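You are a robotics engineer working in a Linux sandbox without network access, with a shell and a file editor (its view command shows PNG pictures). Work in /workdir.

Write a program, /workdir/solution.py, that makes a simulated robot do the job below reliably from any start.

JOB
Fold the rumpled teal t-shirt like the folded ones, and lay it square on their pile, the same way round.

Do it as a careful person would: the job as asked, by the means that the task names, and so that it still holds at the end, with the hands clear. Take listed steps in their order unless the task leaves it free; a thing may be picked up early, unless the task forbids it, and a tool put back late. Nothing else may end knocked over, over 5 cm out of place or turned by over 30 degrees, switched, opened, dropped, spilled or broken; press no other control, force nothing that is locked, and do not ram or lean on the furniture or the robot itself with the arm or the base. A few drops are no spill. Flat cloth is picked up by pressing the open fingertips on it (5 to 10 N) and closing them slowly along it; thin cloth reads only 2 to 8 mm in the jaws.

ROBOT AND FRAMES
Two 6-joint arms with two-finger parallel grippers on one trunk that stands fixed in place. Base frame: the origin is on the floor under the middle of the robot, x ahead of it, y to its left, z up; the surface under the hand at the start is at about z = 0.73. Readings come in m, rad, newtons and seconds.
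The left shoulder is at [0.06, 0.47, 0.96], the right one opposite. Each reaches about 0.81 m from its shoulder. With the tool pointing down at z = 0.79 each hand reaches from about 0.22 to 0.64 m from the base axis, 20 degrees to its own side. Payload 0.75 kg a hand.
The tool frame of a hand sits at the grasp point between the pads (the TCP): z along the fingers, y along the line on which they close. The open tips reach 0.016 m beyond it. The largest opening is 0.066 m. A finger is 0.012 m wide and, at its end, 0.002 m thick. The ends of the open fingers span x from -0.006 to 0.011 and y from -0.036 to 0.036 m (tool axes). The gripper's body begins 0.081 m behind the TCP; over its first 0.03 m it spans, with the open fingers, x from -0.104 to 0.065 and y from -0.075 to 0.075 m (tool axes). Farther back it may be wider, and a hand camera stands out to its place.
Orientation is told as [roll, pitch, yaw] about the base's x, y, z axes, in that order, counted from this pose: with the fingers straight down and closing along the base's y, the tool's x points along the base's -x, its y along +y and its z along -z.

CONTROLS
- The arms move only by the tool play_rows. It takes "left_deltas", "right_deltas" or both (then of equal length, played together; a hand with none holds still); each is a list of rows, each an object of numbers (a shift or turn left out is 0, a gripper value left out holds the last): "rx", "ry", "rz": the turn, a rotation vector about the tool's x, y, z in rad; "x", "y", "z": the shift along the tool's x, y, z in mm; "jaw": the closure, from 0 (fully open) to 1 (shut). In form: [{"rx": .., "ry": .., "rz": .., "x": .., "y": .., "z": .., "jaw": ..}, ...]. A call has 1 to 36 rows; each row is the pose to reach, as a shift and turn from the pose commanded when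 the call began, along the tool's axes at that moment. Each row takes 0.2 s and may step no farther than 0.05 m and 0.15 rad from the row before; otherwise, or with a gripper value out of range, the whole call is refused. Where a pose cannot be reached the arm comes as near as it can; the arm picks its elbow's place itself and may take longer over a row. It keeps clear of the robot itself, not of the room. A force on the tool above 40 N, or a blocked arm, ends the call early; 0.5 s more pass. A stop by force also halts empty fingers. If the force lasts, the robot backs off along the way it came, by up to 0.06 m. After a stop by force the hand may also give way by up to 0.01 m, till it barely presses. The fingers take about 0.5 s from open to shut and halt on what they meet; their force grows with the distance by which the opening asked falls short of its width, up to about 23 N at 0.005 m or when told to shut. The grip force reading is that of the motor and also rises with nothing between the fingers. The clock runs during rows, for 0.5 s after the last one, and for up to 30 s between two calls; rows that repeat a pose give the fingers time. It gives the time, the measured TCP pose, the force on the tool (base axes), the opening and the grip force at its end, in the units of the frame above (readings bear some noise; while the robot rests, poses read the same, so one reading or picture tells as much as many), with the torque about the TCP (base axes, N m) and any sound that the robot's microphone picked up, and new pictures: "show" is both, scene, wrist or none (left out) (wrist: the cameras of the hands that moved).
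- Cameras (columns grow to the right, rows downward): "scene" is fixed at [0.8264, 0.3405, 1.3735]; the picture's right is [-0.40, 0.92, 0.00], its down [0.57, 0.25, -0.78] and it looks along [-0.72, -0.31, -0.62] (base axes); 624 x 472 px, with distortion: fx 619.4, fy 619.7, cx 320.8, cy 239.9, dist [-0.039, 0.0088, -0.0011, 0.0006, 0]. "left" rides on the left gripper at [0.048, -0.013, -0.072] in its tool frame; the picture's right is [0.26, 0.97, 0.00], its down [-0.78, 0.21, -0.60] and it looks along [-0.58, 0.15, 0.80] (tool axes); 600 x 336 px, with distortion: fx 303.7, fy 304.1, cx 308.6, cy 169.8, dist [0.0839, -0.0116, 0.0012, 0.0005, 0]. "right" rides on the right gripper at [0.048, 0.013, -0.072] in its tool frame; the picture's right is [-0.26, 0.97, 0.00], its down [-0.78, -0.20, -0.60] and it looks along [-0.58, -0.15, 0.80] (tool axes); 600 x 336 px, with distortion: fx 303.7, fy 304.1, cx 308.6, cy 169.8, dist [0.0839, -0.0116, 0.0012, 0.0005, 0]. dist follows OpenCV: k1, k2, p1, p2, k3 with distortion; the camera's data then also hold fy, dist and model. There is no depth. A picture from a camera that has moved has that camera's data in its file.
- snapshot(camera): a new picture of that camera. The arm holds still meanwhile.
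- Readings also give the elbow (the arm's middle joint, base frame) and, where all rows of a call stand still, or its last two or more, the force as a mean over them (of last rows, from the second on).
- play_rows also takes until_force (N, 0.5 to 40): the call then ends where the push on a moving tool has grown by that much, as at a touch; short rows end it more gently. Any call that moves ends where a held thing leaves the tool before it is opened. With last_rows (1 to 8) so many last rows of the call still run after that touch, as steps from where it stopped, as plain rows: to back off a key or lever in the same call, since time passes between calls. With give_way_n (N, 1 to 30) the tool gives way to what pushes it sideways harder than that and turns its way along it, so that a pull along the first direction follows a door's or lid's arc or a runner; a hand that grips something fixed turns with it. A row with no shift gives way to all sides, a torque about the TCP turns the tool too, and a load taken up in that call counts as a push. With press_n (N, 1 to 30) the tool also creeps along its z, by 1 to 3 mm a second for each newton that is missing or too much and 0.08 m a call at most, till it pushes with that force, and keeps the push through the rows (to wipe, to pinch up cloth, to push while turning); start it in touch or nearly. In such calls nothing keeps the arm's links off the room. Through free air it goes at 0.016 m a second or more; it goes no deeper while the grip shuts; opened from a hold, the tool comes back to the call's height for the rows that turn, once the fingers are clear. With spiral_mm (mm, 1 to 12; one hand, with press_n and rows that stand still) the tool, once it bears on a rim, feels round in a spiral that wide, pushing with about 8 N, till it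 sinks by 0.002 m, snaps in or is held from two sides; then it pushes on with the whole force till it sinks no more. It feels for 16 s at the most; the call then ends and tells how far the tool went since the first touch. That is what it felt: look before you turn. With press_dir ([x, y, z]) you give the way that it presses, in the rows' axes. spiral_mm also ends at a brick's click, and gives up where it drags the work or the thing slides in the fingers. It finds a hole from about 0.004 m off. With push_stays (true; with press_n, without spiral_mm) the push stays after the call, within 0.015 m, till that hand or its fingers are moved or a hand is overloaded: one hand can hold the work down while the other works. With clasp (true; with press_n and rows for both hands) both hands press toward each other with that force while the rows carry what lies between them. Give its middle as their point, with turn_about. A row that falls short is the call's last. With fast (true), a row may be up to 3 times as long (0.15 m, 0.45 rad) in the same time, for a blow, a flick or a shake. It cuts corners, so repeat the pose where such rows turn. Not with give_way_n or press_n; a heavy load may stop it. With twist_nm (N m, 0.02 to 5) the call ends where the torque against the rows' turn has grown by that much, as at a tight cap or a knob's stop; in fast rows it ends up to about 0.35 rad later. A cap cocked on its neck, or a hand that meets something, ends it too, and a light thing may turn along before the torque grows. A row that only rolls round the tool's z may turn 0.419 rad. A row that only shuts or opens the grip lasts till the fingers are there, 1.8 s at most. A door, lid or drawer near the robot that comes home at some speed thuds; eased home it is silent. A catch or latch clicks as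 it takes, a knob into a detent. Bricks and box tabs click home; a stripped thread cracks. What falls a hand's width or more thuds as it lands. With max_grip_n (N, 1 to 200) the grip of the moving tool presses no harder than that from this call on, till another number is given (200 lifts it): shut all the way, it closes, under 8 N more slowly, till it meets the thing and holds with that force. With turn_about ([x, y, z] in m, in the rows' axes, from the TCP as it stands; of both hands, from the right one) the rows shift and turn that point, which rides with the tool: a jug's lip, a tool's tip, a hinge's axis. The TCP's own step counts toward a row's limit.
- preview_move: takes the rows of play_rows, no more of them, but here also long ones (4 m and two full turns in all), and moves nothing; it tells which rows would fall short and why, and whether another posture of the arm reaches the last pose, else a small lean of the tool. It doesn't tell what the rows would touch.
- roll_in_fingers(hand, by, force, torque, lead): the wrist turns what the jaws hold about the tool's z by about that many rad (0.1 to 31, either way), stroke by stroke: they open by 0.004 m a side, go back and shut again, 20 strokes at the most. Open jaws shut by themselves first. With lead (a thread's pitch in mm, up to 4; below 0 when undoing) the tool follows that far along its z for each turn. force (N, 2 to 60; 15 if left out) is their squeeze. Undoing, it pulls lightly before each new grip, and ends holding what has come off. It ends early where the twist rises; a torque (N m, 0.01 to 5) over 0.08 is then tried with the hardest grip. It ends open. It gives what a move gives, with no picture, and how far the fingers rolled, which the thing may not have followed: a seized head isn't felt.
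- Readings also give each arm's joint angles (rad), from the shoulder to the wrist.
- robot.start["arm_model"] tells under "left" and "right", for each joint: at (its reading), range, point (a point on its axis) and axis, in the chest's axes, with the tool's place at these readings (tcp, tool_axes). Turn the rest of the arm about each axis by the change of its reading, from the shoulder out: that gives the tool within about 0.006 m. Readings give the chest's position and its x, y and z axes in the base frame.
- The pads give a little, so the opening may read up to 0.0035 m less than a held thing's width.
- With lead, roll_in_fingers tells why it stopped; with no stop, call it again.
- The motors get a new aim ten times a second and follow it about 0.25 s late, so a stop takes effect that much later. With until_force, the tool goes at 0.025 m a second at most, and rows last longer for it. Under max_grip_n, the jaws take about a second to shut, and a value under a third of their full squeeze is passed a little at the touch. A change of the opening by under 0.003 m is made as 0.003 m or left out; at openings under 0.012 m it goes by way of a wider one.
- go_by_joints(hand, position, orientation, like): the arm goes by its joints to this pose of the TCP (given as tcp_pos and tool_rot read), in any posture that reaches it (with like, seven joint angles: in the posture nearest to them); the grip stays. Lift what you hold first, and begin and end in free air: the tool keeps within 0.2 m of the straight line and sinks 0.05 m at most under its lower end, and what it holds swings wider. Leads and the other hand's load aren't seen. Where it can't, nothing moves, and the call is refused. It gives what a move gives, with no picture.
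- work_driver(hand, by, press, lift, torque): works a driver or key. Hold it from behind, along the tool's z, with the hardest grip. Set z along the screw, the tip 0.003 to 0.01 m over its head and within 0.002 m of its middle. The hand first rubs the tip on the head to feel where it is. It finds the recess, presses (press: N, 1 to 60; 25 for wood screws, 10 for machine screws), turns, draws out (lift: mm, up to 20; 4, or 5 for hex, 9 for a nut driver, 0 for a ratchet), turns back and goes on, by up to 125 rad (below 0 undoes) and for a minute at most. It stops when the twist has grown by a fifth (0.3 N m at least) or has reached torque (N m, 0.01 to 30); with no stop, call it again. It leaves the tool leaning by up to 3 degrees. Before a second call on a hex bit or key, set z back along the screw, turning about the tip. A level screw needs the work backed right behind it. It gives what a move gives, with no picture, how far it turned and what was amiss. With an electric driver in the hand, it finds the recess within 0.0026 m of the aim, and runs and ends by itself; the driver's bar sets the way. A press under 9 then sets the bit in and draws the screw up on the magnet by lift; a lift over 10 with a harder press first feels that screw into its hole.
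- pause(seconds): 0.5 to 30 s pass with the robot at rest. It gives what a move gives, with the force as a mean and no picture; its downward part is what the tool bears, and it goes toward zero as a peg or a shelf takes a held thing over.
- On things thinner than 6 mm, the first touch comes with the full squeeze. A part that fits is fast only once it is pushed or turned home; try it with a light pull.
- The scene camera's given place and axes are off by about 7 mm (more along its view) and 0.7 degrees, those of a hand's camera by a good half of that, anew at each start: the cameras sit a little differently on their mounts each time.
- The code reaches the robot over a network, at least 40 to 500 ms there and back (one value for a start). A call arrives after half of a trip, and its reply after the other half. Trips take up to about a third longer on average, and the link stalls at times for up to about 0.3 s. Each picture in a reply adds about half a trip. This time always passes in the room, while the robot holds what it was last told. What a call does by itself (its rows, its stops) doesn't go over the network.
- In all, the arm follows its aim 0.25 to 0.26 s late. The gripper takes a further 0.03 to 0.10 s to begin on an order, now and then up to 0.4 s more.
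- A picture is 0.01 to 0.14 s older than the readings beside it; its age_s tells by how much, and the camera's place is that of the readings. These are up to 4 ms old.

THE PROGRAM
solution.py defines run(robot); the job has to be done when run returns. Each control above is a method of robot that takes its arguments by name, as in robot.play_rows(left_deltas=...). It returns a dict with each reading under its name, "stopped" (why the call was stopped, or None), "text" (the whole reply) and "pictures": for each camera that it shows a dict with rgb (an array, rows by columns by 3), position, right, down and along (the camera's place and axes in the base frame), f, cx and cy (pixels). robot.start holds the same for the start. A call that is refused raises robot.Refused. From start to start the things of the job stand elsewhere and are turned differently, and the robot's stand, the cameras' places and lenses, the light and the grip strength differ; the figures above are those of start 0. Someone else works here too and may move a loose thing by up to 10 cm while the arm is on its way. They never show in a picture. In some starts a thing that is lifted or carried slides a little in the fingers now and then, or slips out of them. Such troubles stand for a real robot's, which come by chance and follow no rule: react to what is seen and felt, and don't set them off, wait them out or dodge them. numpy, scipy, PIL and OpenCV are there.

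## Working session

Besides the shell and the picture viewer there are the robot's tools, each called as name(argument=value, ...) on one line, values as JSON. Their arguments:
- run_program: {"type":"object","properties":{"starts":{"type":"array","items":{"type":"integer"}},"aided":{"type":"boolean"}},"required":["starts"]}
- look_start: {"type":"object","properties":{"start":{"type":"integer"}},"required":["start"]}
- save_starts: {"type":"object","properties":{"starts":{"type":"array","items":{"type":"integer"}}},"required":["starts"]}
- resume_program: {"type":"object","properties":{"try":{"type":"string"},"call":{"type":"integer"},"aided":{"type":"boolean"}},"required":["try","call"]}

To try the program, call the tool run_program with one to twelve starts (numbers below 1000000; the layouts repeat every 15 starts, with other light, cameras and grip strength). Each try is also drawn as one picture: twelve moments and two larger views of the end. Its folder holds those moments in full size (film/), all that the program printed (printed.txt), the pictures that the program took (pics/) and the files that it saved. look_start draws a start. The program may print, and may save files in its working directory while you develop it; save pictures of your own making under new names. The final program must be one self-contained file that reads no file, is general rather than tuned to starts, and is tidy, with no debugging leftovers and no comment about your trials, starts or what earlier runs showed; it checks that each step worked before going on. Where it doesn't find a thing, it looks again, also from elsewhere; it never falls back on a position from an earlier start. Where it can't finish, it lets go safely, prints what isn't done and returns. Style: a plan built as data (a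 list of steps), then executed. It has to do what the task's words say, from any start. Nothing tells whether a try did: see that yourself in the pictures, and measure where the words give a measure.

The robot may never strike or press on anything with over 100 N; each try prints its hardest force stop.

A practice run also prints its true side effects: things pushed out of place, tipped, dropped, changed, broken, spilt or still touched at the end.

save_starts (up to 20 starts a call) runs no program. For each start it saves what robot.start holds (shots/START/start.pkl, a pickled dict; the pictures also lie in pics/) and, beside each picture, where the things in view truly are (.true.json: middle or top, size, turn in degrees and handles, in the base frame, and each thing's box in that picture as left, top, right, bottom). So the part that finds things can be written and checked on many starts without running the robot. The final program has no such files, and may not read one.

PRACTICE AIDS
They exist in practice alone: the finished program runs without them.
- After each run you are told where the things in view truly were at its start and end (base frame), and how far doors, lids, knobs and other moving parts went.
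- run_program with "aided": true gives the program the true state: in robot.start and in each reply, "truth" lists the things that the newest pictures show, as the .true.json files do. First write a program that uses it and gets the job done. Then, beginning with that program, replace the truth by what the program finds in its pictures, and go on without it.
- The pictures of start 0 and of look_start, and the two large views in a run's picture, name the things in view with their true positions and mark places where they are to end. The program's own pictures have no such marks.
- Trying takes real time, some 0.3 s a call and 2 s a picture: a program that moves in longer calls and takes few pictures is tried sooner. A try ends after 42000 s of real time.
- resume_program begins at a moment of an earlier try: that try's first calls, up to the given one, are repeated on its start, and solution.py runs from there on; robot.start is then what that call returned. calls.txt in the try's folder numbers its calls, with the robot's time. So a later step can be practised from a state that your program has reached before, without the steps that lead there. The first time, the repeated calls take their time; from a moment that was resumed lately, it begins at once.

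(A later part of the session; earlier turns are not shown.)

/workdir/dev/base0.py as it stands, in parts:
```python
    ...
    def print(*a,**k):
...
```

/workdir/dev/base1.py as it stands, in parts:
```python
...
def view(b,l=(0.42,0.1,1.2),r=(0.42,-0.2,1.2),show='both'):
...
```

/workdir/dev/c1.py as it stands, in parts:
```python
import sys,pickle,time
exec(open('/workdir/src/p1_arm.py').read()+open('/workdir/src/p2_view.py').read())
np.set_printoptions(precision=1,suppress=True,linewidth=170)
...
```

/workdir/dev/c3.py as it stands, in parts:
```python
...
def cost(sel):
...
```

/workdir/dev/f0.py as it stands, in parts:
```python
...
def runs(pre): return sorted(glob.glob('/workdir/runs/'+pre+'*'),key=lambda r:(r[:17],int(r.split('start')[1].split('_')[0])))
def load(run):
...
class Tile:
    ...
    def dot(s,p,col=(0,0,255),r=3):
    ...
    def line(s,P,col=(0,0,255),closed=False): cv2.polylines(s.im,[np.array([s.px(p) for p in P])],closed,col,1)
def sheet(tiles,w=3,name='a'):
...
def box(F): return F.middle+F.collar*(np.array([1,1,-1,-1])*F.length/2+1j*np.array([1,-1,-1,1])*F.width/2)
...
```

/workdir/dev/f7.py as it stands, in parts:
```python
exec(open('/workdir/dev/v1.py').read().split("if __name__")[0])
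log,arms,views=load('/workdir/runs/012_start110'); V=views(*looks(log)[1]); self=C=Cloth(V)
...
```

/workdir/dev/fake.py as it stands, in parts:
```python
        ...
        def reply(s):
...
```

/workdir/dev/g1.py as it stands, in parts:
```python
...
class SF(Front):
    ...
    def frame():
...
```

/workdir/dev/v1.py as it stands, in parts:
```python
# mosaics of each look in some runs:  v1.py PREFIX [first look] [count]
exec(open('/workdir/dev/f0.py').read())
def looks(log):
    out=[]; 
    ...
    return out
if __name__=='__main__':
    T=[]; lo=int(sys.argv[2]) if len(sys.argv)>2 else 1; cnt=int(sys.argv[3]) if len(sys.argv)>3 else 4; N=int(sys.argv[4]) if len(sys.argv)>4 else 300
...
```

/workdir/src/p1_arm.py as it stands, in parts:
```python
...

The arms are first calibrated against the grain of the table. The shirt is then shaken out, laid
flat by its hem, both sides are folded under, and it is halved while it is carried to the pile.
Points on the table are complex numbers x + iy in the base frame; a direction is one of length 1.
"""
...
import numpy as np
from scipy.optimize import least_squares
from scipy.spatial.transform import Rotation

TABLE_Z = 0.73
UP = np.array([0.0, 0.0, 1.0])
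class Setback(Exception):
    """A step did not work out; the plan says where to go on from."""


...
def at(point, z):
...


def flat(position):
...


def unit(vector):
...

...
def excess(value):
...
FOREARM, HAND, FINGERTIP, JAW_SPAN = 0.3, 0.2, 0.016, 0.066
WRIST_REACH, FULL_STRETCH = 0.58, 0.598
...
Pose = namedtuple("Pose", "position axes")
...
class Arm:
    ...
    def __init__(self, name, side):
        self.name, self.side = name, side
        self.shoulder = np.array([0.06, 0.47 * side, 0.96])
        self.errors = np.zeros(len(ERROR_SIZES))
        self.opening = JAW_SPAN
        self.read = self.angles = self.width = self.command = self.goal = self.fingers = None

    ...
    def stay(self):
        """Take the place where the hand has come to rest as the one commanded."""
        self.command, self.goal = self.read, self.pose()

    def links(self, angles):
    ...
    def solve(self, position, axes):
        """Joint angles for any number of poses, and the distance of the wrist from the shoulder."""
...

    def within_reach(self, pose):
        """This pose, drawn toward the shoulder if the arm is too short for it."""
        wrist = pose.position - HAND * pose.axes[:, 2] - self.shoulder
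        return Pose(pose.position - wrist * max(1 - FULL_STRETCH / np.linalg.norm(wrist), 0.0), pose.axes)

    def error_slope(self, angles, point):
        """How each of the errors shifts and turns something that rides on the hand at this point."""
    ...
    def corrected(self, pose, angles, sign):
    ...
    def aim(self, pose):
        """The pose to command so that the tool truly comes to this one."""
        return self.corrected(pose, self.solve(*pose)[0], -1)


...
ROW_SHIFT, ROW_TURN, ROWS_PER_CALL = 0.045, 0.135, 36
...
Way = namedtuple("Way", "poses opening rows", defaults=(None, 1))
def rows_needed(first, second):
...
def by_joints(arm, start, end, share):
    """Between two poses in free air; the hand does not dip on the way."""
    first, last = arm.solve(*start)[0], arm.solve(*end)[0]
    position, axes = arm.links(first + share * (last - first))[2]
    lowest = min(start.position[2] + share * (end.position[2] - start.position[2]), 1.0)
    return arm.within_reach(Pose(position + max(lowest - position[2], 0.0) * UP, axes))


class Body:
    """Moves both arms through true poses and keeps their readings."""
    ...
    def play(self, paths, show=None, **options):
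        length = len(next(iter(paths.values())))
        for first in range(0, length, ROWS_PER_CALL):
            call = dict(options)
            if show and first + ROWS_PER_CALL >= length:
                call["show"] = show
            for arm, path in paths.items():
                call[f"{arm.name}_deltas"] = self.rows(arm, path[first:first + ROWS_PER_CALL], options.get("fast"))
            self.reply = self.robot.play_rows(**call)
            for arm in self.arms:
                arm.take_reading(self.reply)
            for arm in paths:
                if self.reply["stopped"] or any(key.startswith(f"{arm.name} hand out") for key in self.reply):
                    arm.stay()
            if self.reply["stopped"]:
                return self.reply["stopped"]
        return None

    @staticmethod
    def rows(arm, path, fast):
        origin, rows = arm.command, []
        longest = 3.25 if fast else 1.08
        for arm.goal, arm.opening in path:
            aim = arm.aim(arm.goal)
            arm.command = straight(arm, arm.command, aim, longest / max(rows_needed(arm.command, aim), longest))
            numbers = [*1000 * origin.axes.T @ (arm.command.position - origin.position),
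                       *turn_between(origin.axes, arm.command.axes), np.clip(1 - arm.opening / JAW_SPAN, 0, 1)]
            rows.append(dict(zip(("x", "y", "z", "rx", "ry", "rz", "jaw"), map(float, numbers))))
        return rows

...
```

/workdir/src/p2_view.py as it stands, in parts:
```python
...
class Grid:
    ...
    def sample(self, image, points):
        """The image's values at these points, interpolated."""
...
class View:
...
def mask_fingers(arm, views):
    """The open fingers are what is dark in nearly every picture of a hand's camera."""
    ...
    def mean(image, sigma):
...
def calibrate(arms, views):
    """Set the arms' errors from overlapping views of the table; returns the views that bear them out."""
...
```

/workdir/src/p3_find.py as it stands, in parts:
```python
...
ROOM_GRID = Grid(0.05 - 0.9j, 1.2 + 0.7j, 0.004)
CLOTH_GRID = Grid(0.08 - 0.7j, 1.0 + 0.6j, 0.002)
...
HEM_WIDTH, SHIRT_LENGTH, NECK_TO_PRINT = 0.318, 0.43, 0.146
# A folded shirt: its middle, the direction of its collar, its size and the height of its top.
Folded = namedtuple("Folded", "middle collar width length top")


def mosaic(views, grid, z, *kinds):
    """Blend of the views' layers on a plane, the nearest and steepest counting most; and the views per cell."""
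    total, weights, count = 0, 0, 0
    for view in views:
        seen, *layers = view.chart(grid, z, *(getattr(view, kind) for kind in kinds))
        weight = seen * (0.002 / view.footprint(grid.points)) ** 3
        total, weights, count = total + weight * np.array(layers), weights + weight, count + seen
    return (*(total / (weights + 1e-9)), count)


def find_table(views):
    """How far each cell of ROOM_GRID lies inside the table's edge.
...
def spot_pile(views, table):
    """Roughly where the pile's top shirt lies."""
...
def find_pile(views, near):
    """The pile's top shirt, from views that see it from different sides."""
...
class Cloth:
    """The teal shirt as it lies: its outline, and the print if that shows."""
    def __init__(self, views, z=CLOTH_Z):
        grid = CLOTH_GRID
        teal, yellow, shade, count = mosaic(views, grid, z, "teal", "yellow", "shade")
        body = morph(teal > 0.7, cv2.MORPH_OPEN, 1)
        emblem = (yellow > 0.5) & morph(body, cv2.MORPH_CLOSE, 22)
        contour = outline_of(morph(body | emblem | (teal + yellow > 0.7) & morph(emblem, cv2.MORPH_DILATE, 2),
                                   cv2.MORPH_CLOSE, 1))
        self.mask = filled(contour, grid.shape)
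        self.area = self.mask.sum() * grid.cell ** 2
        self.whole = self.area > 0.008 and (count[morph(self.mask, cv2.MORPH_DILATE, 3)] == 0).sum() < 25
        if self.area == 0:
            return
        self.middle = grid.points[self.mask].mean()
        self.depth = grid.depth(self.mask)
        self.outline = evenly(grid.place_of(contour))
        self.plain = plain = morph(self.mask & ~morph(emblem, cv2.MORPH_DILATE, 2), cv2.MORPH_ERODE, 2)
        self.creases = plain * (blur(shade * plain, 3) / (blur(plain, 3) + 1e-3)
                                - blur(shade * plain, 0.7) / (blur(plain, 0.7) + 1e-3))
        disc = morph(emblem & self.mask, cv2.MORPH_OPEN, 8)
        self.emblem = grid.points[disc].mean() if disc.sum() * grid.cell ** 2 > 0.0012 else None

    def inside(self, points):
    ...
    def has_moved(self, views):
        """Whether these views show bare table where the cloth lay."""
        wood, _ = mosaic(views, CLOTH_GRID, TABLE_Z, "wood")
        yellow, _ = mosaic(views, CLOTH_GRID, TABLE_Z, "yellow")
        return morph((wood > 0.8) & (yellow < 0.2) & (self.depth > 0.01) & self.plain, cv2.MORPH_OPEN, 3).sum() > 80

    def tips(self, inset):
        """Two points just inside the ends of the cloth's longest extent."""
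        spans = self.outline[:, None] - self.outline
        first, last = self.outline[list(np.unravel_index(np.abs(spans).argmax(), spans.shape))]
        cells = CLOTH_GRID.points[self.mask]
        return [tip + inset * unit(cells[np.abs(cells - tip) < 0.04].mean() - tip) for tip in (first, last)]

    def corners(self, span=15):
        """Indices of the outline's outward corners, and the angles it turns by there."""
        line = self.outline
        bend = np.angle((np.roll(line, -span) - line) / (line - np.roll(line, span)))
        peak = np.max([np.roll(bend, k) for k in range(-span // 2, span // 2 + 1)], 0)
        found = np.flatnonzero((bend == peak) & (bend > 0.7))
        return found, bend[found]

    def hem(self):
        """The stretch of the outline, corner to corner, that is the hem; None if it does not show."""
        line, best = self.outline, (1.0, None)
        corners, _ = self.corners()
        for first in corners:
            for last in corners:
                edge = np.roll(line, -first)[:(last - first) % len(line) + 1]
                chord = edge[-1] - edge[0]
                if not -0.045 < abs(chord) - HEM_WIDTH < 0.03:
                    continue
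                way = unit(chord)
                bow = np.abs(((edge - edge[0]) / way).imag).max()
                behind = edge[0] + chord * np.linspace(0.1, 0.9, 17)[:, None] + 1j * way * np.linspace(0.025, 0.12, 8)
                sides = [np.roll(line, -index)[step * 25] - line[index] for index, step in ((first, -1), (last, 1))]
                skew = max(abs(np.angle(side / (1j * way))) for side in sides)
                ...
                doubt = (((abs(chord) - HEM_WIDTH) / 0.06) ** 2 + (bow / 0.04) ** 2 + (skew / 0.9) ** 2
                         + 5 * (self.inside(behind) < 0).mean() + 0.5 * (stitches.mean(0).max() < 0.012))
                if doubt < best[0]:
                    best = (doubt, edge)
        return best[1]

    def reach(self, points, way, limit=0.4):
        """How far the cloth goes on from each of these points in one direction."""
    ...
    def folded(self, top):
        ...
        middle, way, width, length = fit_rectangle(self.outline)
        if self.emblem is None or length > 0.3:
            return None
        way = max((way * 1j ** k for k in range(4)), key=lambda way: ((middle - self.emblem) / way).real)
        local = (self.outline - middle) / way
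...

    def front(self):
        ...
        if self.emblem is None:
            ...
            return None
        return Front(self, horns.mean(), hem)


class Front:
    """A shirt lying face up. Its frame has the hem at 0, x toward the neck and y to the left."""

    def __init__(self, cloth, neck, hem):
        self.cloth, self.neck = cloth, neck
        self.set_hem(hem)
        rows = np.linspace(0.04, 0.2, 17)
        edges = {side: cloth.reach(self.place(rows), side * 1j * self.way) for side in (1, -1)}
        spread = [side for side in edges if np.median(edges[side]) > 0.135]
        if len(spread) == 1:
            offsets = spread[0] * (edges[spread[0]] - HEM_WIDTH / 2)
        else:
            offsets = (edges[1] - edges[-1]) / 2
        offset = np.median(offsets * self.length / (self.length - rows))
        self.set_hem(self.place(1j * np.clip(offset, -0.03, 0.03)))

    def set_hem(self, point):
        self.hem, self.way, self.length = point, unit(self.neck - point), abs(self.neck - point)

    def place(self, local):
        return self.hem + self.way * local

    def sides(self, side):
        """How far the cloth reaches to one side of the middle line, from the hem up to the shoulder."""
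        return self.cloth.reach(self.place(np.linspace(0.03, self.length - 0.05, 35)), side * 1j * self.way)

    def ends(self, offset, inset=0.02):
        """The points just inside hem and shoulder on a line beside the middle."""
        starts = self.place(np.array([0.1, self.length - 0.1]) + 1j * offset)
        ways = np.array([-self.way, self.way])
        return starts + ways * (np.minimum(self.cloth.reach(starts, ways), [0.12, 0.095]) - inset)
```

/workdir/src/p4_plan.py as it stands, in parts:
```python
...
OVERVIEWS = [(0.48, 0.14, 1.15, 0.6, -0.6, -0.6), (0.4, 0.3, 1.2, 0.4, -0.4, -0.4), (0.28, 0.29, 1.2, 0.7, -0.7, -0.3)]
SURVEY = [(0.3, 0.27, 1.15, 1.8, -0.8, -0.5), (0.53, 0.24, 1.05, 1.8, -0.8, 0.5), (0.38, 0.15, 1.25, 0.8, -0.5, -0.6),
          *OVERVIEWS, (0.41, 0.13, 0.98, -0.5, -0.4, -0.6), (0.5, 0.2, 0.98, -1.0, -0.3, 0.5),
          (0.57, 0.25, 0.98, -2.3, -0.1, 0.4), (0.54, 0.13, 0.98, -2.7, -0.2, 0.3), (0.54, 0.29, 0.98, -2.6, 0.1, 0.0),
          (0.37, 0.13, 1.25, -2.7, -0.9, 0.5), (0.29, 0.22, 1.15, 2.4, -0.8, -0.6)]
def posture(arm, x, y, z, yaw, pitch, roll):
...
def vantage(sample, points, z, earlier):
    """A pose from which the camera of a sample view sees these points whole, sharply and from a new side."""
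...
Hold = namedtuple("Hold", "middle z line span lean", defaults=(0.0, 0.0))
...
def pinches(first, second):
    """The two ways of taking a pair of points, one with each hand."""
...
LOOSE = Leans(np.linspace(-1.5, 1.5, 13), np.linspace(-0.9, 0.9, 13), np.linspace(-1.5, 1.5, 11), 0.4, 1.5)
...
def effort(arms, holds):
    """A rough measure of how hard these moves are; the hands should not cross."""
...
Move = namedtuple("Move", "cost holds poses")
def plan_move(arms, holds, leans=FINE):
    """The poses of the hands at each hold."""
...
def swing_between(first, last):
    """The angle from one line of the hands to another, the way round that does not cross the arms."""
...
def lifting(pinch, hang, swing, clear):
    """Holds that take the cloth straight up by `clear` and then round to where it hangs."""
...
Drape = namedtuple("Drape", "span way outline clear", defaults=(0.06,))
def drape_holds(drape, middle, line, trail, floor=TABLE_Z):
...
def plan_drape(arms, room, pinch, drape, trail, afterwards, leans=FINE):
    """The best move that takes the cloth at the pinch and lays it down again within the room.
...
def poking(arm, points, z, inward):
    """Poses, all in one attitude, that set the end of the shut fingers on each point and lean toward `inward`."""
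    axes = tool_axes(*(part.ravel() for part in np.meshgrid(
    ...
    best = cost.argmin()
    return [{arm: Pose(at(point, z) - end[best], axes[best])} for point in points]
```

View /workdir/viz/a.png

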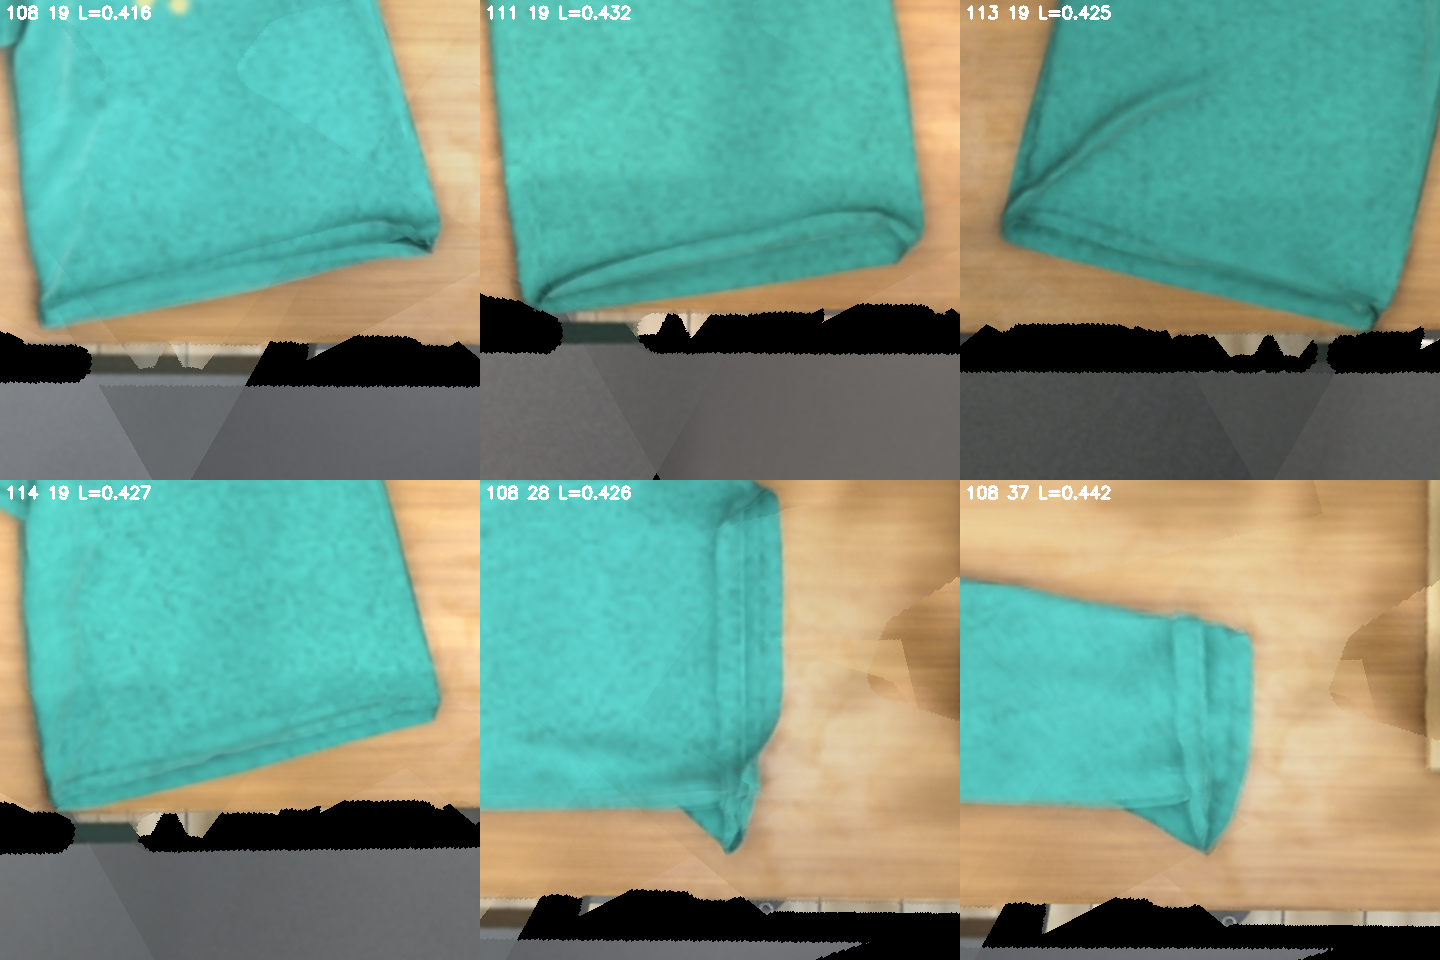

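```bash
cd /workdir; cp -r src src_old; python3 - <<'E'
import re
def sub(path, pairs):
    s=open(path).read()
    for a,b in pairs:
        assert s.count(a)==1,(path,a,s.count(a))
        s=s.replace(a,b)
    open(path,'w').write(s)
sub('src/p1_arm.py',[
('''The arms are first calibrated against the grain of the table. The shirt is then shaken out, laid
flat by its hem, both sides are folded under, and it is halved while it is carried to the pile.
''','''The arms are first calibrated against the grain of the table. The shirt is shaken out, laid flat by
its hem, folded under on both sides and halved. It takes both hands to lay it down neatly, so the
pile is drawn within their reach on its board and slid back afterwards. After every step the robot
looks at the shirt and goes on from the furthest step of PLAN whose result it sees.

'''),
('''    """A step did not work out; the plan says where to go on from."""''','''    """A step did not work out."""'''),
('''self.command = self.goal = self.fingers = None''','''self.command = self.goal = self.trim = self.fingers = None'''),
('''        self.command, self.goal = self.read, self.pose()
''','''        self.command, self.goal, self.trim = self.read, self.pose(), np.zeros(3)

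    def settle(self):
        """From now on make up for how far the hand rests from its goal; False if that is too far."""
        miss = self.goal.position - self.pose().position
        close = np.linalg.norm(miss) < 0.035
        self.trim = self.trim + close * miss
        return close
'''),
('''    def within_reach(self, pose):
        """This pose, drawn toward the shoulder if the arm is too short for it."""
        wrist = pose.position - HAND * pose.axes[:, 2] - self.shoulder
        return Pose(pose.position - wrist * max(1 - FULL_STRETCH / np.linalg.norm(wrist), 0.0), pose.axes)

''',''),
('''        """The pose to command so that the tool truly comes to this one."""
        return self.corrected(pose, self.solve(*pose)[0], -1)
''','''        """The pose to command so that the tool truly comes to this one, as far as the arm is long enough."""
        position, axes = self.corrected(pose, self.solve(*pose)[0], -1)
        wrist = position + self.trim - HAND * axes[:, 2] - self.shoulder
        return Pose(position + self.trim - wrist * max(1 - FULL_STRETCH / np.linalg.norm(wrist), 0.0), axes)
'''),
('''    return arm.within_reach(Pose(position + max(lowest - position[2], 0.0) * UP, axes))''','''    return Pose(position + max(lowest - position[2], 0.0) * UP, axes)'''),
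('''self.rows(arm, path[first:first + ROWS_PER_CALL], options.get("fast"))''','''self.rows(arm, path[first:first + ROWS_PER_CALL])'''),
('''            for arm in paths:
                if self.reply["stopped"] or any(key.startswith(f"{arm.name} hand out") for key in self.reply):
                    arm.stay()
            if self.reply["stopped"]:
                return self.reply["stopped"]
''','''            short = [arm for arm in paths if any(key.startswith(f"{arm.name} hand out") for key in self.reply)]
            behind = max(np.linalg.norm(arm.read.position - arm.command.position) for arm in paths) > 0.04
            stopped = self.reply["stopped"] or ("a hand fell short" if short and behind else None)
            for arm in paths if stopped else short:
                arm.stay()
            if stopped:
                return stopped
'''),
('''    def rows(arm, path, fast):
        origin, rows = arm.command, []
        longest = 3.25 if fast else 1.08
''','''    def rows(arm, path):
        origin, rows = arm.command, []
'''),
('''longest / max(rows_needed(arm.command, aim), longest))''','''1 / max(rows_needed(arm.command, aim) / 1.08, 1))'''),
])
s=open('src/p3_find.py').read()
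s=s.replace('''Folded = namedtuple("Folded", "middle collar width length top")
''','''Folded = namedtuple("Folded", "middle collar width length top")


def corners_of(folded):
    return folded.middle + folded.collar * (np.array([1, 1, -1, -1]) * folded.length
                                            + np.array([1j, -1j, -1j, 1j]) * folded.width) / 2


def beyond(folded, points):
    """How far these points lie outside a folded shirt's box."""
    local = (points - folded.middle) / folded.collar
    return np.maximum(np.abs(local.real) - folded.length / 2, np.abs(local.imag) - folded.width / 2)
''')
s=s.replace('''        grid = CLOTH_GRID
        teal,''','''        grid, self.z = CLOTH_GRID, z
        teal,''')
s=s.replace('''        wood, _ = mosaic(views, CLOTH_GRID, TABLE_Z, "wood")
        yellow, _ = mosaic(views, CLOTH_GRID, TABLE_Z, "yellow")
''','''        wood, yellow, _ = mosaic(views, CLOTH_GRID, self.z, "wood", "yellow")
''')
a=s.index('    def tips('); b=s.index('    def corners(')
s=s[:a]+'''    def tips(self, inset, held=()):
        """Two points just inside the ends of the cloth's longest extent, by preference not those last held."""
        spans = np.abs(self.outline[:, None] - self.outline)
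        pairs = self.outline[np.argwhere(spans == maximum_filter(spans, 41, mode="wrap"))]
        same = (np.abs(pairs[..., None] - np.asarray(held)) < 0.08).any(-1).all(-1)
        cells = CLOTH_GRID.points[self.mask]
        return [tip + inset * unit(cells[np.abs(cells - tip) < 0.04].mean() - tip)
                for tip in pairs[np.argmax(np.abs(pairs[:, 0] - pairs[:, 1]) - 0.12 * same)]]

'''+s[b:]
s=s.replace("stitches.mean(0).max() < 0.012","stitches.mean(0).max() < 0.008")
s=s.replace('''        if self.emblem is None or length > 0.3:
            return None
''','''        if self.emblem is None or length > 0.3 or self.area < 0.8 * width * length:
            return None
''')
s=s.replace("return Front(self, horns.mean(), hem)","return Front(self, horns.mean())")
a=s.index('class Front:')
s=s[:a]+'''class Front:
    """A shirt lying face up. Its frame has the hem at 0, x toward the neck and y to the left.

    The x axis runs through the neck, parallel to the sides that are folded, or else to the seams.
    """

    def __init__(self, cloth, neck):
        self.cloth, self.neck = cloth, neck
        self.set_way(unit(neck - cloth.emblem))
        for _ in range(2):
            self.open = [side for side in (1, -1) if np.median(self.edge(side, 0.2).imag * side) > 0.13]
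            folded = [side for side in (1, -1) if side not in self.open]
            edges = [self.edge(side, 0.34 if folded else 0.2) for side in folded or self.open]
            slopes = [np.median(np.angle(edge[12:] - edge[:-12])) for edge in edges]
            self.set_way(self.way * np.exp(1j * np.clip(np.mean(slopes), -0.15, 0.15)))

    def set_way(self, way):
        start = self.neck - way * NECK_TO_PRINT
        self.way, self.length = way, NECK_TO_PRINT + np.median(self.cloth.reach(start + 1j * way * np.linspace(-0.05, 0.05, 11), -way))

    def place(self, local):
        return self.neck + self.way * (local - self.length)

    def edge(self, side, up_to):
        """One side's edge from the hem up, in the shirt's frame."""
        rows = np.linspace(0.025, up_to, 30)
        return rows + 1j * side * self.cloth.reach(self.place(rows), side * 1j * self.way)

    def half_width(self, side):
        return np.median(side * self.edge(side, 0.34).imag)

    def unevenness(self, side):
        """The most that one side sticks out of its line or falls short of it."""
        local = (self.cloth.outline - self.place(0)) / self.way
        half = self.half_width(side)
        return max((side * local.imag).max() - half, 0.7 * (half - (side * self.edge(side, 0.34).imag).min()))

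    def ends(self, offset, inset=0.02):
        """The points just inside hem and shoulder on a line beside the middle."""
        starts = self.place(np.array([0.1, self.length - 0.1]) + 1j * offset)
        ways = np.array([-self.way, self.way])
        return starts + ways * (np.minimum(self.cloth.reach(starts, ways), [0.12, 0.095]) - inset)
'''
open('src/p3_find.py','w').write(s)
sub('src/p1_arm.py',[('from scipy.optimize import least_squares\n','from scipy.ndimage import maximum_filter\n')])
sub('src/p4_plan.py',[
('''    """Poses, all in one attitude, that set the end of the shut fingers on each point and lean toward `inward`."""''',
 '''    """A move in one attitude that sets the end of the shut fingers on each point; they lean toward `inward`."""'''),
('''    return [{arm: Pose(at(point, z) - end[best], axes[best])} for point in points]''',
 '''    return Move(cost[best], points, [{arm: Pose(at(point, z) - end[best], axes[best])} for point in points])'''),
])
E
grep -n "least_squares" src/*.py
cat > src/p5_job.py <<'E'


# ---------------------------------------------------------------- the job

def mirrored(*points):
    return np.r_[points, np.conj(points)]


SHAKE = Drape(0.44, [(0.34, 0.33), (0.29, 0.22), (0.0, 0.025)], mirrored(0.22j, 0.27 + 0.17j))
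FLATTEN = Drape(0.29, [(0.41, 0.45), (0.29, 0.35), (0.04, 0.05), (0.0, 0.02)],
                mirrored(-0.01 + 0.16j, 0.33 + 0.19j, 0.42 + 0.1j))
FOLD = Drape(None, [(0.33, 0.35), (0.17, 0.18), (0.04, 0.05), (0.0, 0.02)], mirrored(-0.015 + 0.21j, 0.24 + 0.2j, 0.27 + 0.12j))
TUCK = Drape(None, [(0.01, 0.05), (0.055, 0.11), (0.09, 0.11), (0.01, 0.035), (-0.015, 0.02)], None)
HALVE = Drape(None, [(0.24, 0.255), (0.03, 0.05), (0.0, 0.025)], mirrored(-0.03 + 0.1j, 0.21 + 0.1j), 0.22)
STACK = Drape(None, [(0.22, 0.255), (0.205, 0.215), (0.03, 0.05), (0.0, 0.025)], None)

# A fold comes to lie this far beyond the line on which it was pinched.
FOLD_BULGE, CREST_BULGE = 0.02, 0.018
# The rounded edges of a shirt on the pile make it look this much smaller all round.
ROUNDING = 0.006
HEM_INSET, FOLD_STRETCH, FOLD_OPENING, PINCH_HEIGHT = 0.003, 0.015, 0.035, 0.001
TAUT_FORCE, PULL_FORCE, PUSH_FORCE = 14, 10, 4
# The board under the pile: its top, its rim beside the shirts, and the way over which a slant grows e-fold in a push.
BOARD_Z, BOARD_RIM, SLEW = TABLE_Z + 0.008, 0.022, 0.177
LONGEST_SLIDE = 0.135


def shifted(poses, shift):
    return {arm: Pose(pose.position + shift, pose.axes) for arm, pose in poses.items()}


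def parted(poses, shift):
    """The left hand shifted this way and the right hand the other."""
    return {arm: Pose(pose.position + at(arm.side * shift, 0.0), pose.axes) for arm, pose in poses.items()}


def cheapest(moves):
    return min(moves, key=lambda move: move.cost)


def ring(middle, radius):
    return middle + radius * np.exp(0.25j * np.pi * np.arange(8))


class Job:
    """What the robot knows of the table, and the steps and tests that PLAN is made of."""

    def __init__(self, robot):
        self.body = Body(robot)
        self.arms = self.body.arms
        self.samples = {}
        self.table = self.pile = self.home = self.cloth = self.hem = self.front = self.package = None
        self.on_pile = self.pile_moved = False
        self.held, self.empty_pinches, self.stack_miss = (), 0, 0j

    # -------------------------------------------------------- looking

    def travel(self, poses, opening, show=None):
        """Bring hands to these poses through free air; a hand that is not needed gets out of the way first."""
        rests = {arm: posture(arm, *OVERVIEWS[-1]) for arm in self.arms if arm not in poses}
        rests = {arm: rest for arm, rest in rests.items() if rows_needed(arm.goal, rest) > 0.5}
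        stopped = (rests and self.body.move(Way(rests), between=by_joints)
                   or self.body.move(Way(poses, opening), Way(poses), between=by_joints, show=show))
        if stopped:
            raise Setback(stopped)

    def view_from(self, poses):
        self.travel(poses, JAW_SPAN, "wrist")
        views = self.body.views()
        self.samples.update((view.arm, view) for view in views)
        return views

    def views_from(self, postures):
        return [view for numbers in postures for view in self.view_from({arm: posture(arm, *numbers) for arm in self.arms})]

    def close_views(self, points, z, count, earlier=()):
        arm, views = min(self.arms, key=lambda arm: abs(flat(arm.shoulder) - points.mean())), list(earlier)
        for _ in range(count):
            views += self.view_from({arm: vantage(self.samples[arm], points, z, views)})
        return views

    def survey(self):
        """Calibrate the arms and find the table and the pile; a second round looks from other places."""
        views = []
        for offset in (0, (-0.02, 0.03, -0.01, 0.15, 0.05, -0.05)):
            views += self.views_from(np.add(SURVEY, offset))
            for arm in self.arms:
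                mask_fingers(arm, views)
            table = find_table(views) if len(calibrate(self.arms, views)) >= 10 else None
            near = None if table is None else spot_pile(views, table)
            if near is not None:
                self.measure_pile(near)
                self.table = table
                return
        raise Setback("the table or the pile cannot be made out")

    def measure_pile(self, near):
        """Find the pile close to a point: by its orange shirt, or by the teal one once that covers it."""
        views = []
        for radius in (0.14, 0.19, 0.24):
            views = self.close_views(ring(near, radius), TABLE_Z + 0.06, 2 if views else 3, views)
            pile = self.pile_under_shirt(views) if self.on_pile else find_pile(views, near)
            if pile:
                self.pile = pile
                self.home = self.home if self.pile_moved else pile
                return
        raise Setback("the pile cannot be made out")

    def pile_under_shirt(self, views):
        cloth = Cloth(views, self.cloth.z)
        package = cloth.folded(cloth.z) if cloth.whole else None
        if package is None:
            return None
        slant, offset = package.collar / self.package.collar, self.pile.middle - self.package.middle
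        self.cloth, self.package = cloth, package
        return self.pile._replace(middle=package.middle + slant * offset, collar=slant * self.pile.collar)

    def look(self):
        """Find the shirt and work out how it lies."""
        if self.table is None:
            self.survey()
        self.hem = self.front = self.package = None
        if self.on_pile:
            self.cloth = Cloth(self.close_views(ring(self.pile.middle, 0.16), self.pile.top, 3), self.pile.top + 0.018)
            self.on_pile = self.cloth.area > 0 and (self.cloth.inside(ring(self.pile.middle, 0.06)) > 0).any()
        if not self.on_pile:
            views = self.views_from(OVERVIEWS)
            self.cloth = Cloth(views)
            if not self.cloth.whole:
                views += self.views_from([numbers for numbers in SURVEY if numbers not in OVERVIEWS])
                self.cloth = Cloth(views)
            if self.cloth.area < 0.008:
                raise Setback("the shirt cannot be found")
            if self.cloth.area < 0.055:
                self.cloth = Cloth(views, TABLE_Z + 0.02)
            elif self.is_pile_home():
                self.hem, self.front = self.cloth.hem(), self.cloth.front()
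        self.package = self.cloth.folded(self.cloth.z)

    def room(self, *piles):
        """How far each cell of ROOM_GRID lies inside the table's edge and clear of the pile, or piles."""
        return np.min([self.table] + [beyond(pile, ROOM_GRID.points) - 0.04 for pile in (self.pile, *piles)], 0)

    # -------------------------------------------------------- tests

    @property
    def width(self):
        return self.pile.width + 2 * ROUNDING

    @property
    def length(self):
        return self.pile.length + 2 * ROUNDING

    def is_pile_home(self):
        return abs(self.pile.middle - self.home.middle) < 0.03 and abs(np.angle(self.pile.collar / self.home.collar)) < 0.3

    def is_at_hand(self):
        return not self.on_pile and self.is_pile_home() and self.pinch_effort(*self.cloth.tips(0.024, self.held)) < 25

    def shows_hem(self):
        return self.hem is not None

    def lies_face_up(self):
        return self.front is not None

    def is_neat(self, side):
        return abs(self.front.half_width(side) - self.width / 2) < 0.018 and self.front.unevenness(side) < 0.014

    def has_one_fold(self):
        return self.front is not None and len(self.front.open) == 1 and self.is_neat(-self.front.open[0])

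    def is_strip(self):
        return (self.front is not None and self.is_neat(1) and self.is_neat(-1)
                and abs(self.front.half_width(1) + self.front.half_width(-1) - self.width) < 0.018)

    def is_folded(self):
        package = self.package
        return (package is not None and abs(package.width - self.width) < 0.026 and abs(package.length - self.length) < 0.026
                and beyond(package, self.cloth.outline).max() < 0.017)

    def is_ready_to_stack(self):
        return self.is_folded() and (self.on_pile or self.is_pile_near())

    def is_pile_near(self):
        return self.stack_effort(self.pile) < self.stack_effort(self.station()) + 3

    def is_stacked(self):
        if not (self.on_pile and self.is_folded()):
            return False
        misses = (corners_of(self.package) - corners_of(self.pile._replace(width=self.width, length=self.length))) / self.pile.collar
        return max(np.abs(misses.real).max(), np.abs(misses.imag).max()) < 0.023

    def is_done(self):
        return self.is_stacked() and self.is_pile_home()

    # -------------------------------------------------------- handling cloth

    def pinch(self, poses, opening):
        """Set the open fingertips on the cloth and close them along it; each empty pinch makes the next go deeper."""
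        body, height = self.body, PINCH_HEIGHT - 0.002 * min(self.empty_pinches, 2)
        poses = {arm: Pose(pose.position + (height + 0.008 * abs(pose.axes[2, 0])) * UP, pose.axes)
                 for arm, pose in poses.items()}
        self.travel(shifted(poses, 0.14 * UP), opening)
        if body.move(Way(shifted(poses, 0.035 * UP), rows=4), show="wrist") or not all([arm.settle() for arm in poses]):
            raise Setback("the hands cannot get at the shirt")
        if self.cloth.has_moved(body.views()):
            raise Setback("the shirt has been moved")
        stopped = body.move(Way(shifted(poses, 0.012 * UP)), Way(poses, rows=2), Way(poses, 0.0))
        if stopped:
            raise Setback(stopped)
        if min(arm.width for arm in poses) < 0.0008:
            self.empty_pinches += 1
            raise Setback("a pinch came up empty")

    def let_go(self, arms, away=0j):
        """Open the hands where they are, then take them up."""
        poses = {arm: arm.goal for arm in arms}
        if self.body.move(Way(poses, 0.03), Way(shifted(poses, at(away, 0.025)), rows=2), Way(shifted(poses, at(away, 0.14)))):
            self.body.move(Way({arm: Pose(arm.goal.position + 0.1 * UP, arm.goal.axes) for arm in arms}, 0.03))

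    def withdraw(self):
        """Open and raise whichever hand is down at the table."""
        low = [arm for arm in self.arms if arm.pose().position[2] < TABLE_Z + 0.13]
        if low:
            self.let_go(low)

    def pull_taut(self, poses, line, most):
        """Part the hands until the cloth between them pulls; returns how far each went."""
        self.body.move(Way(parted(poses, 0.015 * line), rows=2))
        self.body.move(Way(parted(poses, most * line)), until_force=TAUT_FORCE)
        return np.mean([arm.side * (flat(arm.goal.position - pose.position) / line).real for arm, pose in poses.items()]) * line

    def perform(self, move, opening, drape=None, spread=0.0):
        """Pinch, carry and let go. Where the drape begins, the cloth may be spread by up to so much."""
        self.pinch(move.poses[0], opening)
        hang, last = len(move.holds) - len((drape or TUCK).way) + 1 if drape else 3, move.holds[-1]
        ways = [Way(poses) for poses in move.poses]
        stopped = self.body.move(*ways[1:hang])
        if spread > 0.03 and not stopped:
            gained = self.pull_taut(move.poses[hang - 1], last.line, spread / 2)
            ways = [Way(parted(poses, gained)) for poses in move.poses]
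        if self.body.move(*ways[hang - bool(stopped):]):
            self.body.move(ways[-1])
        self.held = [flat(arm.goal.position + FINGERTIP * arm.goal.axes[:, 2]) for arm in move.poses[0]]
        self.let_go(move.poses[0], 0.015 * unit(last.middle - move.holds[-2].middle))

    def pinch_effort(self, first, second):
        return np.min([effort(self.arms, [hold]) for hold in pinches(first, second)], 0)

    def takes(self, first, second):
        """The ways of pinching two points that are not much harder than the easiest."""
        holds = pinches(first, second)
        efforts = [effort(self.arms, [hold]) for hold in holds]
        return [hold for hold, own in zip(holds, efforts) if own < min(efforts) + 4]

    # -------------------------------------------------------- steps with the shirt

    def fetch(self):
        """Drag the shirt by one end to where both hands can take it."""
        if not (self.on_pile or self.is_pile_home()):
            return self.return_pile()
        places = ROOM_GRID.points[::6, ::6][self.room()[::6, ::6] > 0.05]
        tips, floor = ([self.pile.middle] * 2, self.pile.top) if self.on_pile else (self.cloth.tips(0.024), TABLE_Z)
        moves = []
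        for tip, other in (tips, tips[::-1]):
            apart = np.abs(other - places)
            costs = (self.pinch_effort(places, places + unit(other - places) * np.clip(apart, 0.3, SHAKE.span))
                     + excess((0.38 - apart) / 0.03) + 5 * np.abs(places - tip))
            for arm in self.arms:
                best = np.argmin(costs + excess((np.abs(places - flat(arm.shoulder)) - 0.64) / 0.02))
                holds = [Hold(tip + share * (places[best] - tip), z, unit(places[best] - tip))
                         for share, z in ((0, floor), (0.1, floor + 0.08), (0.5, floor + 0.12), (1, TABLE_Z + 0.025))]
                move = plan_move([arm], holds, LOOSE)
                moves.append(move._replace(cost=move.cost + costs[best]))
        self.perform(cheapest(moves), 0.04)

    def shake_out(self):
        """Lift the shirt by its two furthest tips, pull it taut and lay it down again."""
        def afterwards(place):
            return self.pinch_effort(place(0.25 + 0.145j), place(0.25 - 0.145j))

        tips = self.cloth.tips(0.024, self.held)
        drape = SHAKE._replace(span=max(abs(tips[0] - tips[1]), 0.28))
        move = cheapest(plan_drape(self.arms, self.room(), pinch, drape, 1, afterwards, LOOSE) for pinch in self.takes(*tips))
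        self.perform(move, 0.04, drape, SHAKE.span - drape.span)

    def lay_flat(self):
        """Lift the shirt by the corners of its hem and lay it down with the print on top."""
        def afterwards(place):
            return np.min([self.pinch_effort(place(0.015 + offset), place(0.395 + offset)) for offset in (0.07j, -0.07j)], 0)

        way, emblem = unit(self.hem[-1] - self.hem[0]), self.cloth.emblem
        first, last = self.hem[0] + way * (0.014 + 1j * HEM_INSET), self.hem[-1] + way * (-0.014 + 1j * HEM_INSET)
        face_up = emblem is not None and ((emblem - first) / way).imag > 0.24 and self.cloth.reach(emblem, 1j * way) > 0.08
        move = cheapest(plan_drape(self.arms, self.room(), pinch, FLATTEN, np.sign((pinch.line / way).real) * (-1 if face_up else 1),
                                   afterwards) for pinch in self.takes(first, last))
        self.perform(move, FOLD_OPENING, FLATTEN)

    def tuck_holds(self, pinch, inward):
        trail = np.sign((inward / (-1j * pinch.line)).real)
        return [pinch] + drape_holds(TUCK._replace(span=pinch.span + FOLD_STRETCH), pinch.middle, pinch.line, trail)

    def fold_side(self):
        """Lift the shirt by a line beside its middle and lay it down on the side that hangs behind.

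        An earlier fold on the other side falls open meanwhile.
        """
        offset, front, moves = self.width / 2 - FOLD_BULGE, self.front, []

        def afterwards(place):
            ends, inward = (place(2 * offset + 0.19j), place(2 * offset - 0.19j)), place(0) - place(1)
            return (np.min([effort(self.arms, self.tuck_holds(pinch, inward)) for pinch in pinches(*ends)], 0)
                    + self.pinch_effort(place(-0.005), place(2 * offset + 0.005)))

        for side in front.open or [min((1, -1), key=front.unevenness)]:
            for pinch in self.takes(*front.ends(side * min(offset, front.half_width(side) - 0.012))):
                trail = np.sign((-side * 1j * front.way / (-1j * pinch.line)).real)
                moves.append(plan_drape(self.arms, self.room(), pinch, FOLD._replace(span=pinch.span + FOLD_STRETCH), trail, afterwards))
        self.perform(cheapest(moves), FOLD_OPENING, FOLD)

    def tuck_side(self):
        """Lift the second fold line just high enough for the open side to slip under it."""
        front, side = self.front, self.front.open[0]
        offset = self.width / 2 - FOLD_BULGE + 0.7 * (self.width / 2 - front.half_width(-side))
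        self.perform(cheapest(plan_move(self.arms, self.tuck_holds(pinch, -side * 1j * front.way))
                              for pinch in self.takes(*front.ends(side * offset))), FOLD_OPENING)

    def halve(self):
        """Lift the strip across its middle and lay it down on its lower half, clear of the pile's way."""
        front, station = self.front, self.station()

        def afterwards(place):
            collar = place(1) - place(0)
            return (effort(self.arms, [Hold(place(0), TABLE_Z, 1j * collar, self.width - 0.034)])
                    + 0.5 * np.angle(collar / station.collar) ** 2)

        room = self.room(*(station._replace(middle=middle + 0.02j * station.collar)
                           for middle in np.linspace(self.pile.middle, station.middle, 5)))
        middle = front.place(front.length - self.length + 0.005)
        ends = [middle + way * (self.cloth.reach(middle, way) - 0.015) for way in (1j * front.way, -1j * front.way)]
        self.perform(cheapest(plan_drape(self.arms, room, pinch, HALVE._replace(span=pinch.span + 0.005),
                                         np.sign((front.way / (-1j * pinch.line)).real), afterwards)
                              for pinch in self.takes(*ends)), FOLD_OPENING, HALVE)

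    def stack_holds(self, pile, span, length):
        return drape_holds(STACK._replace(span=span), pile.middle + pile.collar * (CREST_BULGE - length / 2), 1j * pile.collar, 1, pile.top)

    def stack_effort(self, pile):
        return effort(self.arms, self.stack_holds(pile._replace(collar=pile.collar + 0 * pile.middle), self.width - 0.029, self.length))

    def stack(self):
        """Lift the folded shirt by the corners of its bottom fold and lay it down on the pile, collar first."""
        package, pile = self.package, self.pile
        corners = package.middle + package.collar * (0.012 - package.length / 2 + np.array([1j, -1j]) * (package.width / 2 - 0.017))
        pinch = pinches(*corners)[0]
        if self.on_pile:
            pinch = pinch._replace(z=pile.top + 0.002)
            self.stack_miss += 0.7 * (package.middle - pile.middle)
        holds = self.stack_holds(pile._replace(middle=pile.middle - self.stack_miss), pinch.span + 0.005, package.length)
        lift = lifting(pinch, holds[0], swing_between(pinch.line, holds[0].line), holds[0].z - pinch.z)
        self.perform(plan_move(self.arms, [pinch] + lift + holds), 0.05, STACK)
        self.on_pile = True

    # -------------------------------------------------------- steps with the pile

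    def station(self):
        """The nearest place on the table at which both hands can lay a shirt on the pile."""
        home = self.home
        shifts = np.add.outer(np.linspace(-0.15, 0.1, 11), 1j * np.linspace(-0.42, 0.42, 43)).ravel()
        shifts = home.collar * shifts[np.abs(shifts.real) <= 0.5 * np.abs(shifts.imag)]
        margins = ROOM_GRID.sample(self.table, corners_of(home)[:, None] + shifts)
        costs = (self.stack_effort(home._replace(middle=home.middle + shifts)) + 25 * np.abs(shifts)
                 + excess((np.minimum(margins[:, np.abs(shifts).argmin(), None], 0.02) - margins) / 0.005).sum(0))
        return home._replace(middle=home.middle + shifts[costs.argmin()])

    def slide_pile(self, goal, pull):
        """Move the pile a stretch toward a goal: pull the board by a fingertip on its rim, or push it by its edge.

        The spot that is touched is the one that also turns the board the way the goal lies.
        """
        body, pile, sign = self.body, self.pile, -1 if pull else 1
        shift = goal.middle - pile.middle
        shift /= np.ceil(abs(shift) / LONGEST_SLIDE)
        side = max((1j, -1j, 1, -1), key=lambda side: (-sign * shift / pile.collar / side).real)
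        half = (pile.length if side.real else pile.width) / 2 + (BOARD_RIM / 2 if pull else BOARD_RIM)
        spots = side * (half + 1j * np.linspace(-0.07, 0.07, 29))
        slant = np.clip(np.angle(goal.collar / pile.collar), -abs(shift), abs(shift))
        ways = shift + spots * pile.collar * (np.exp(1j * slant) - 1)
        best = np.argmin(np.abs(np.angle(-sign * spots * pile.collar / ways) * (np.exp(sign * np.abs(ways) / SLEW) - 1) - slant))
        touch, outward = pile.middle + pile.collar * spots[best], side * pile.collar
        points = [touch + (0 if pull else 0.018 * outward), touch + ways[best] + 0.012 * unit(ways[best])]
        first, last = cheapest(poking(arm, points, BOARD_Z if pull else TABLE_Z, -outward) for arm in self.arms).poses
        arm, aside = next(iter(first)), at(0.015 * outward, 0.0)
        self.travel(shifted(first, 2 * aside + 0.13 * UP), 0.0)
        if (body.move(Way(shifted(first, aside + 0.012 * UP), rows=10), Way(shifted(first, 0.5 * aside + 0.008 * UP)))
                or not arm.settle() or body.move(Way(shifted(first, 0.005 * UP)), Way(first))):
            raise Setback("the hand cannot get at the board")
        self.pile_moved = True
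        body.move(Way(first, rows=4), Way(last, rows=int(abs(shift) / 0.014) + 1),
                  press_n=PULL_FORCE if pull else PUSH_FORCE, press_dir=(-arm.command.axes[2]).tolist())
        rest = {arm: arm.pose()}
        body.move(Way(shifted(rest, 0.06 * UP + (0 if pull else aside))), Way(shifted(rest, 3 * aside + 0.22 * UP)),
                  Way(shifted(rest, 3 * aside + 0.18 * UP), rows=2))
        arm.settle()
        self.measure_pile(pile.middle + shift)

    def draw_pile(self):
        self.measure_pile(self.pile.middle)
        for _ in range(5):
            if not self.is_pile_near():
                self.slide_pile(self.station(), pull=True)

    def return_pile(self):
        """Push the pile back, stopping a little short so that the board stays on the table."""
        goal = self.home._replace(middle=self.home.middle + 0.008 * unit(self.pile.middle - self.home.middle))
        self.measure_pile(self.pile.middle)
        for _ in range(5):
            if abs(self.pile.middle - goal.middle) > 0.018:
                self.slide_pile(goal, pull=False)


# ---------------------------------------------------------------- the plan

Step = namedtuple("Step", "name act done")

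PLAN = [
    Step("bring the shirt within reach of both hands", Job.fetch, Job.is_at_hand),
    Step("shake it out until its hem shows", Job.shake_out, Job.shows_hem),
    Step("lay it flat and face up", Job.lay_flat, Job.lies_face_up),
    Step("fold one side under", Job.fold_side, Job.has_one_fold),
    Step("tuck the other side under", Job.tuck_side, Job.is_strip),
    Step("fold it in half", Job.halve, Job.is_folded),
    Step("draw the pile within reach of both hands", Job.draw_pile, Job.is_ready_to_stack),
    Step("lay the shirt square on the pile", Job.stack, Job.is_stacked),
    Step("slide the pile back to its place", Job.return_pile, Job.is_done),
]
MOST_STEPS, MOST_REPEATS = 30, 3


def execute(job, plan):
    """Look, then take the step after the furthest one whose result shows; returns the steps that are left.

    Where an early step keeps failing, the shirt is taken up afresh.
    """
    left, taken = plan, []
    for _ in range(MOST_STEPS):
        try:
            job.look()
            left = plan[next((k for k in range(len(plan), 0, -1) if plan[k - 1].done(job)), 0):]
            if not left:
                break
            step = left[0]
            if taken[-MOST_REPEATS:] == [step] * MOST_REPEATS and not job.is_folded():
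                step = plan[1] if step not in plan[:2] else plan[0]
            taken.append(step)
            print(step.name)
            step.act(job)
        except (Setback, job.body.robot.Refused) as setback:
            print(f"  setback: {setback}")
            job.withdraw()
    return left


def run(robot):
    job = Job(robot)
    left = execute(job, PLAN)
    try:
        if left and job.pile_moved and not job.is_pile_home():
            job.return_pile()
        job.travel({arm: posture(arm, *OVERVIEWS[-1]) for arm in job.arms}, JAW_SPAN)
    except (Setback, robot.Refused) as setback:
        print(f"  setback: {setback}")
        job.withdraw()
    print("Not done: " + "; ".join(step.name for step in left) if left else "Done: the shirt lies folded on the pile.")
E
cat > dev/f10.py <<'E'
# Front / hem on logged looks
exec(open('/workdir/dev/f0.py').read())
exec(open('/workdir/dev/v1.py').read().split("if __name__")[0].split('\n',2)[2])
for r in [r for p in sys.argv[1].split(',') for r in runs(p)]:
    log,arms,views=load(r)
    for idx in looks(log):
        V=views(*idx); C=Cloth(V)
        if not C.area: continue
        F=C.front(); s=f'{r[14:]} [{idx[0]}] area {C.area:.3f} whole {C.whole} hem {C.hem() is not None} tips {abs(np.subtract(*C.tips(0.024))):.3f}'
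        if F: s+=f' L {F.length:.3f} open {F.open} half {F.half_width(1):.3f} {F.half_width(-1):.3f} unev {F.unevenness(1):.3f} {F.unevenness(-1):.3f} skew {np.angle(F.way/(F.neck-C.emblem)):.3f}'
        P=Cloth(V,0.75).folded(0) if C.area<0.055 else None
        print(s,P and np.round(P,3))
E
python3 dev/f10.py 012,013
```

```text
012_start107 [1] area 0.028 whole True hem False tips 0.196 None
012_start107 [10] area 0.035 whole False hem False tips 0.285 None
012_start108 [1] area 0.028 whole True hem False tips 0.198 None
012_start108 [10] area 0.097 whole True hem True tips 0.436 None
012_start108 [19] area 0.129 whole True hem True tips 0.442 L 0.415 open [1, -1] half 0.141 0.175 unev 0.048 0.065 skew -0.068 None
012_start108 [28] area 0.118 whole True hem False tips 0.433 L 0.434 open [-1] half 0.107 0.160 unev 0.031 0.082 skew 0.008 None
012_start108 [37] area 0.075 whole True hem False tips 0.414 L 0.441 open [] half 0.097 0.076 unev 0.017 0.019 skew -0.084 None
012_start110 [1] area 0.028 whole True hem False tips 0.195 None
012_start110 [10] area 0.094 whole True hem True tips 0.404 None
012_start111 [1] area 0.028 whole True hem False tips 0.195 None
012_start111 [10] area 0.097 whole True hem True tips 0.435 None
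012_start111 [19] area 0.143 whole False hem True tips 0.457 L 0.433 open [1, -1] half 0.165 0.160 unev 0.075 0.065 skew 0.021 None
012_start111 [29] area 0.052 whole True hem False tips 0.361 None
012_start113 [1] area 0.029 whole True hem False tips 0.195 None
012_start113 [10] area 0.096 whole True hem True tips 0.428 None
012_start113 [19] area 0.138 whole True hem True tips 0.450 L 0.425 open [1, -1] half 0.169 0.147 unev 0.072 0.050 skew 0.052 None
012_start113 [28] area 0.114 whole True hem True tips 0.410 L 0.427 open [1] half 0.167 0.105 unev 0.070 0.003 skew -0.012 None
012_start113 [37] area 0.089 whole True hem False tips 0.411 L 0.432 open [] half 0.096 0.121 unev 0.002 0.001 skew -0.086 None
012_start114 [1] area 0.028 whole True hem False tips 0.196 None
012_start114 [10] area 0.091 whole True hem True tips 0.422 None
012_start114 [19] area 0.130 whole True hem True tips 0.451 L 0.428 open [1, -1] half 0.154 0.160 unev 0.036 0.053 skew 0.021 None
012_start114 [29] area 0.048 whole True hem False tips 0.376 None
013_start113 [1] area 0.089 whole True hem False tips 0.411 L 0.431 open [] half 0.096 0.120 unev 0.003 0.001 skew -0.084 None
013_start113 [10] area 0.052 whole True hem False tips 0.252 [0.489+0.007j 0.948-0.317j 0.236+0.j    0.228+0.j    0.   +0.j   ]
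```

```bash
cd /workdir; cat > dev/f9.py <<'E'
exec(open('/workdir/dev/f0.py').read())
T=[]
for r,i in (('108',19),('113',19),('113',28),('113',37),('108',28),('108',37)):
    log,arms,views=load(runs('012_start'+r)[0]); V=views(i,i+1,i+2); C=Cloth(V); F=C.front()
    t=Tile(V,F.place(0.3),0.2,0.735,420,f'{r} {i} L={F.length:.3f}'); t.line([F.neck,F.place(0)]); t.dot([F.neck,C.emblem]); T.append(t)
sheet(T,3)
E
python3 dev/f9.py
```

```text
(no output)
```

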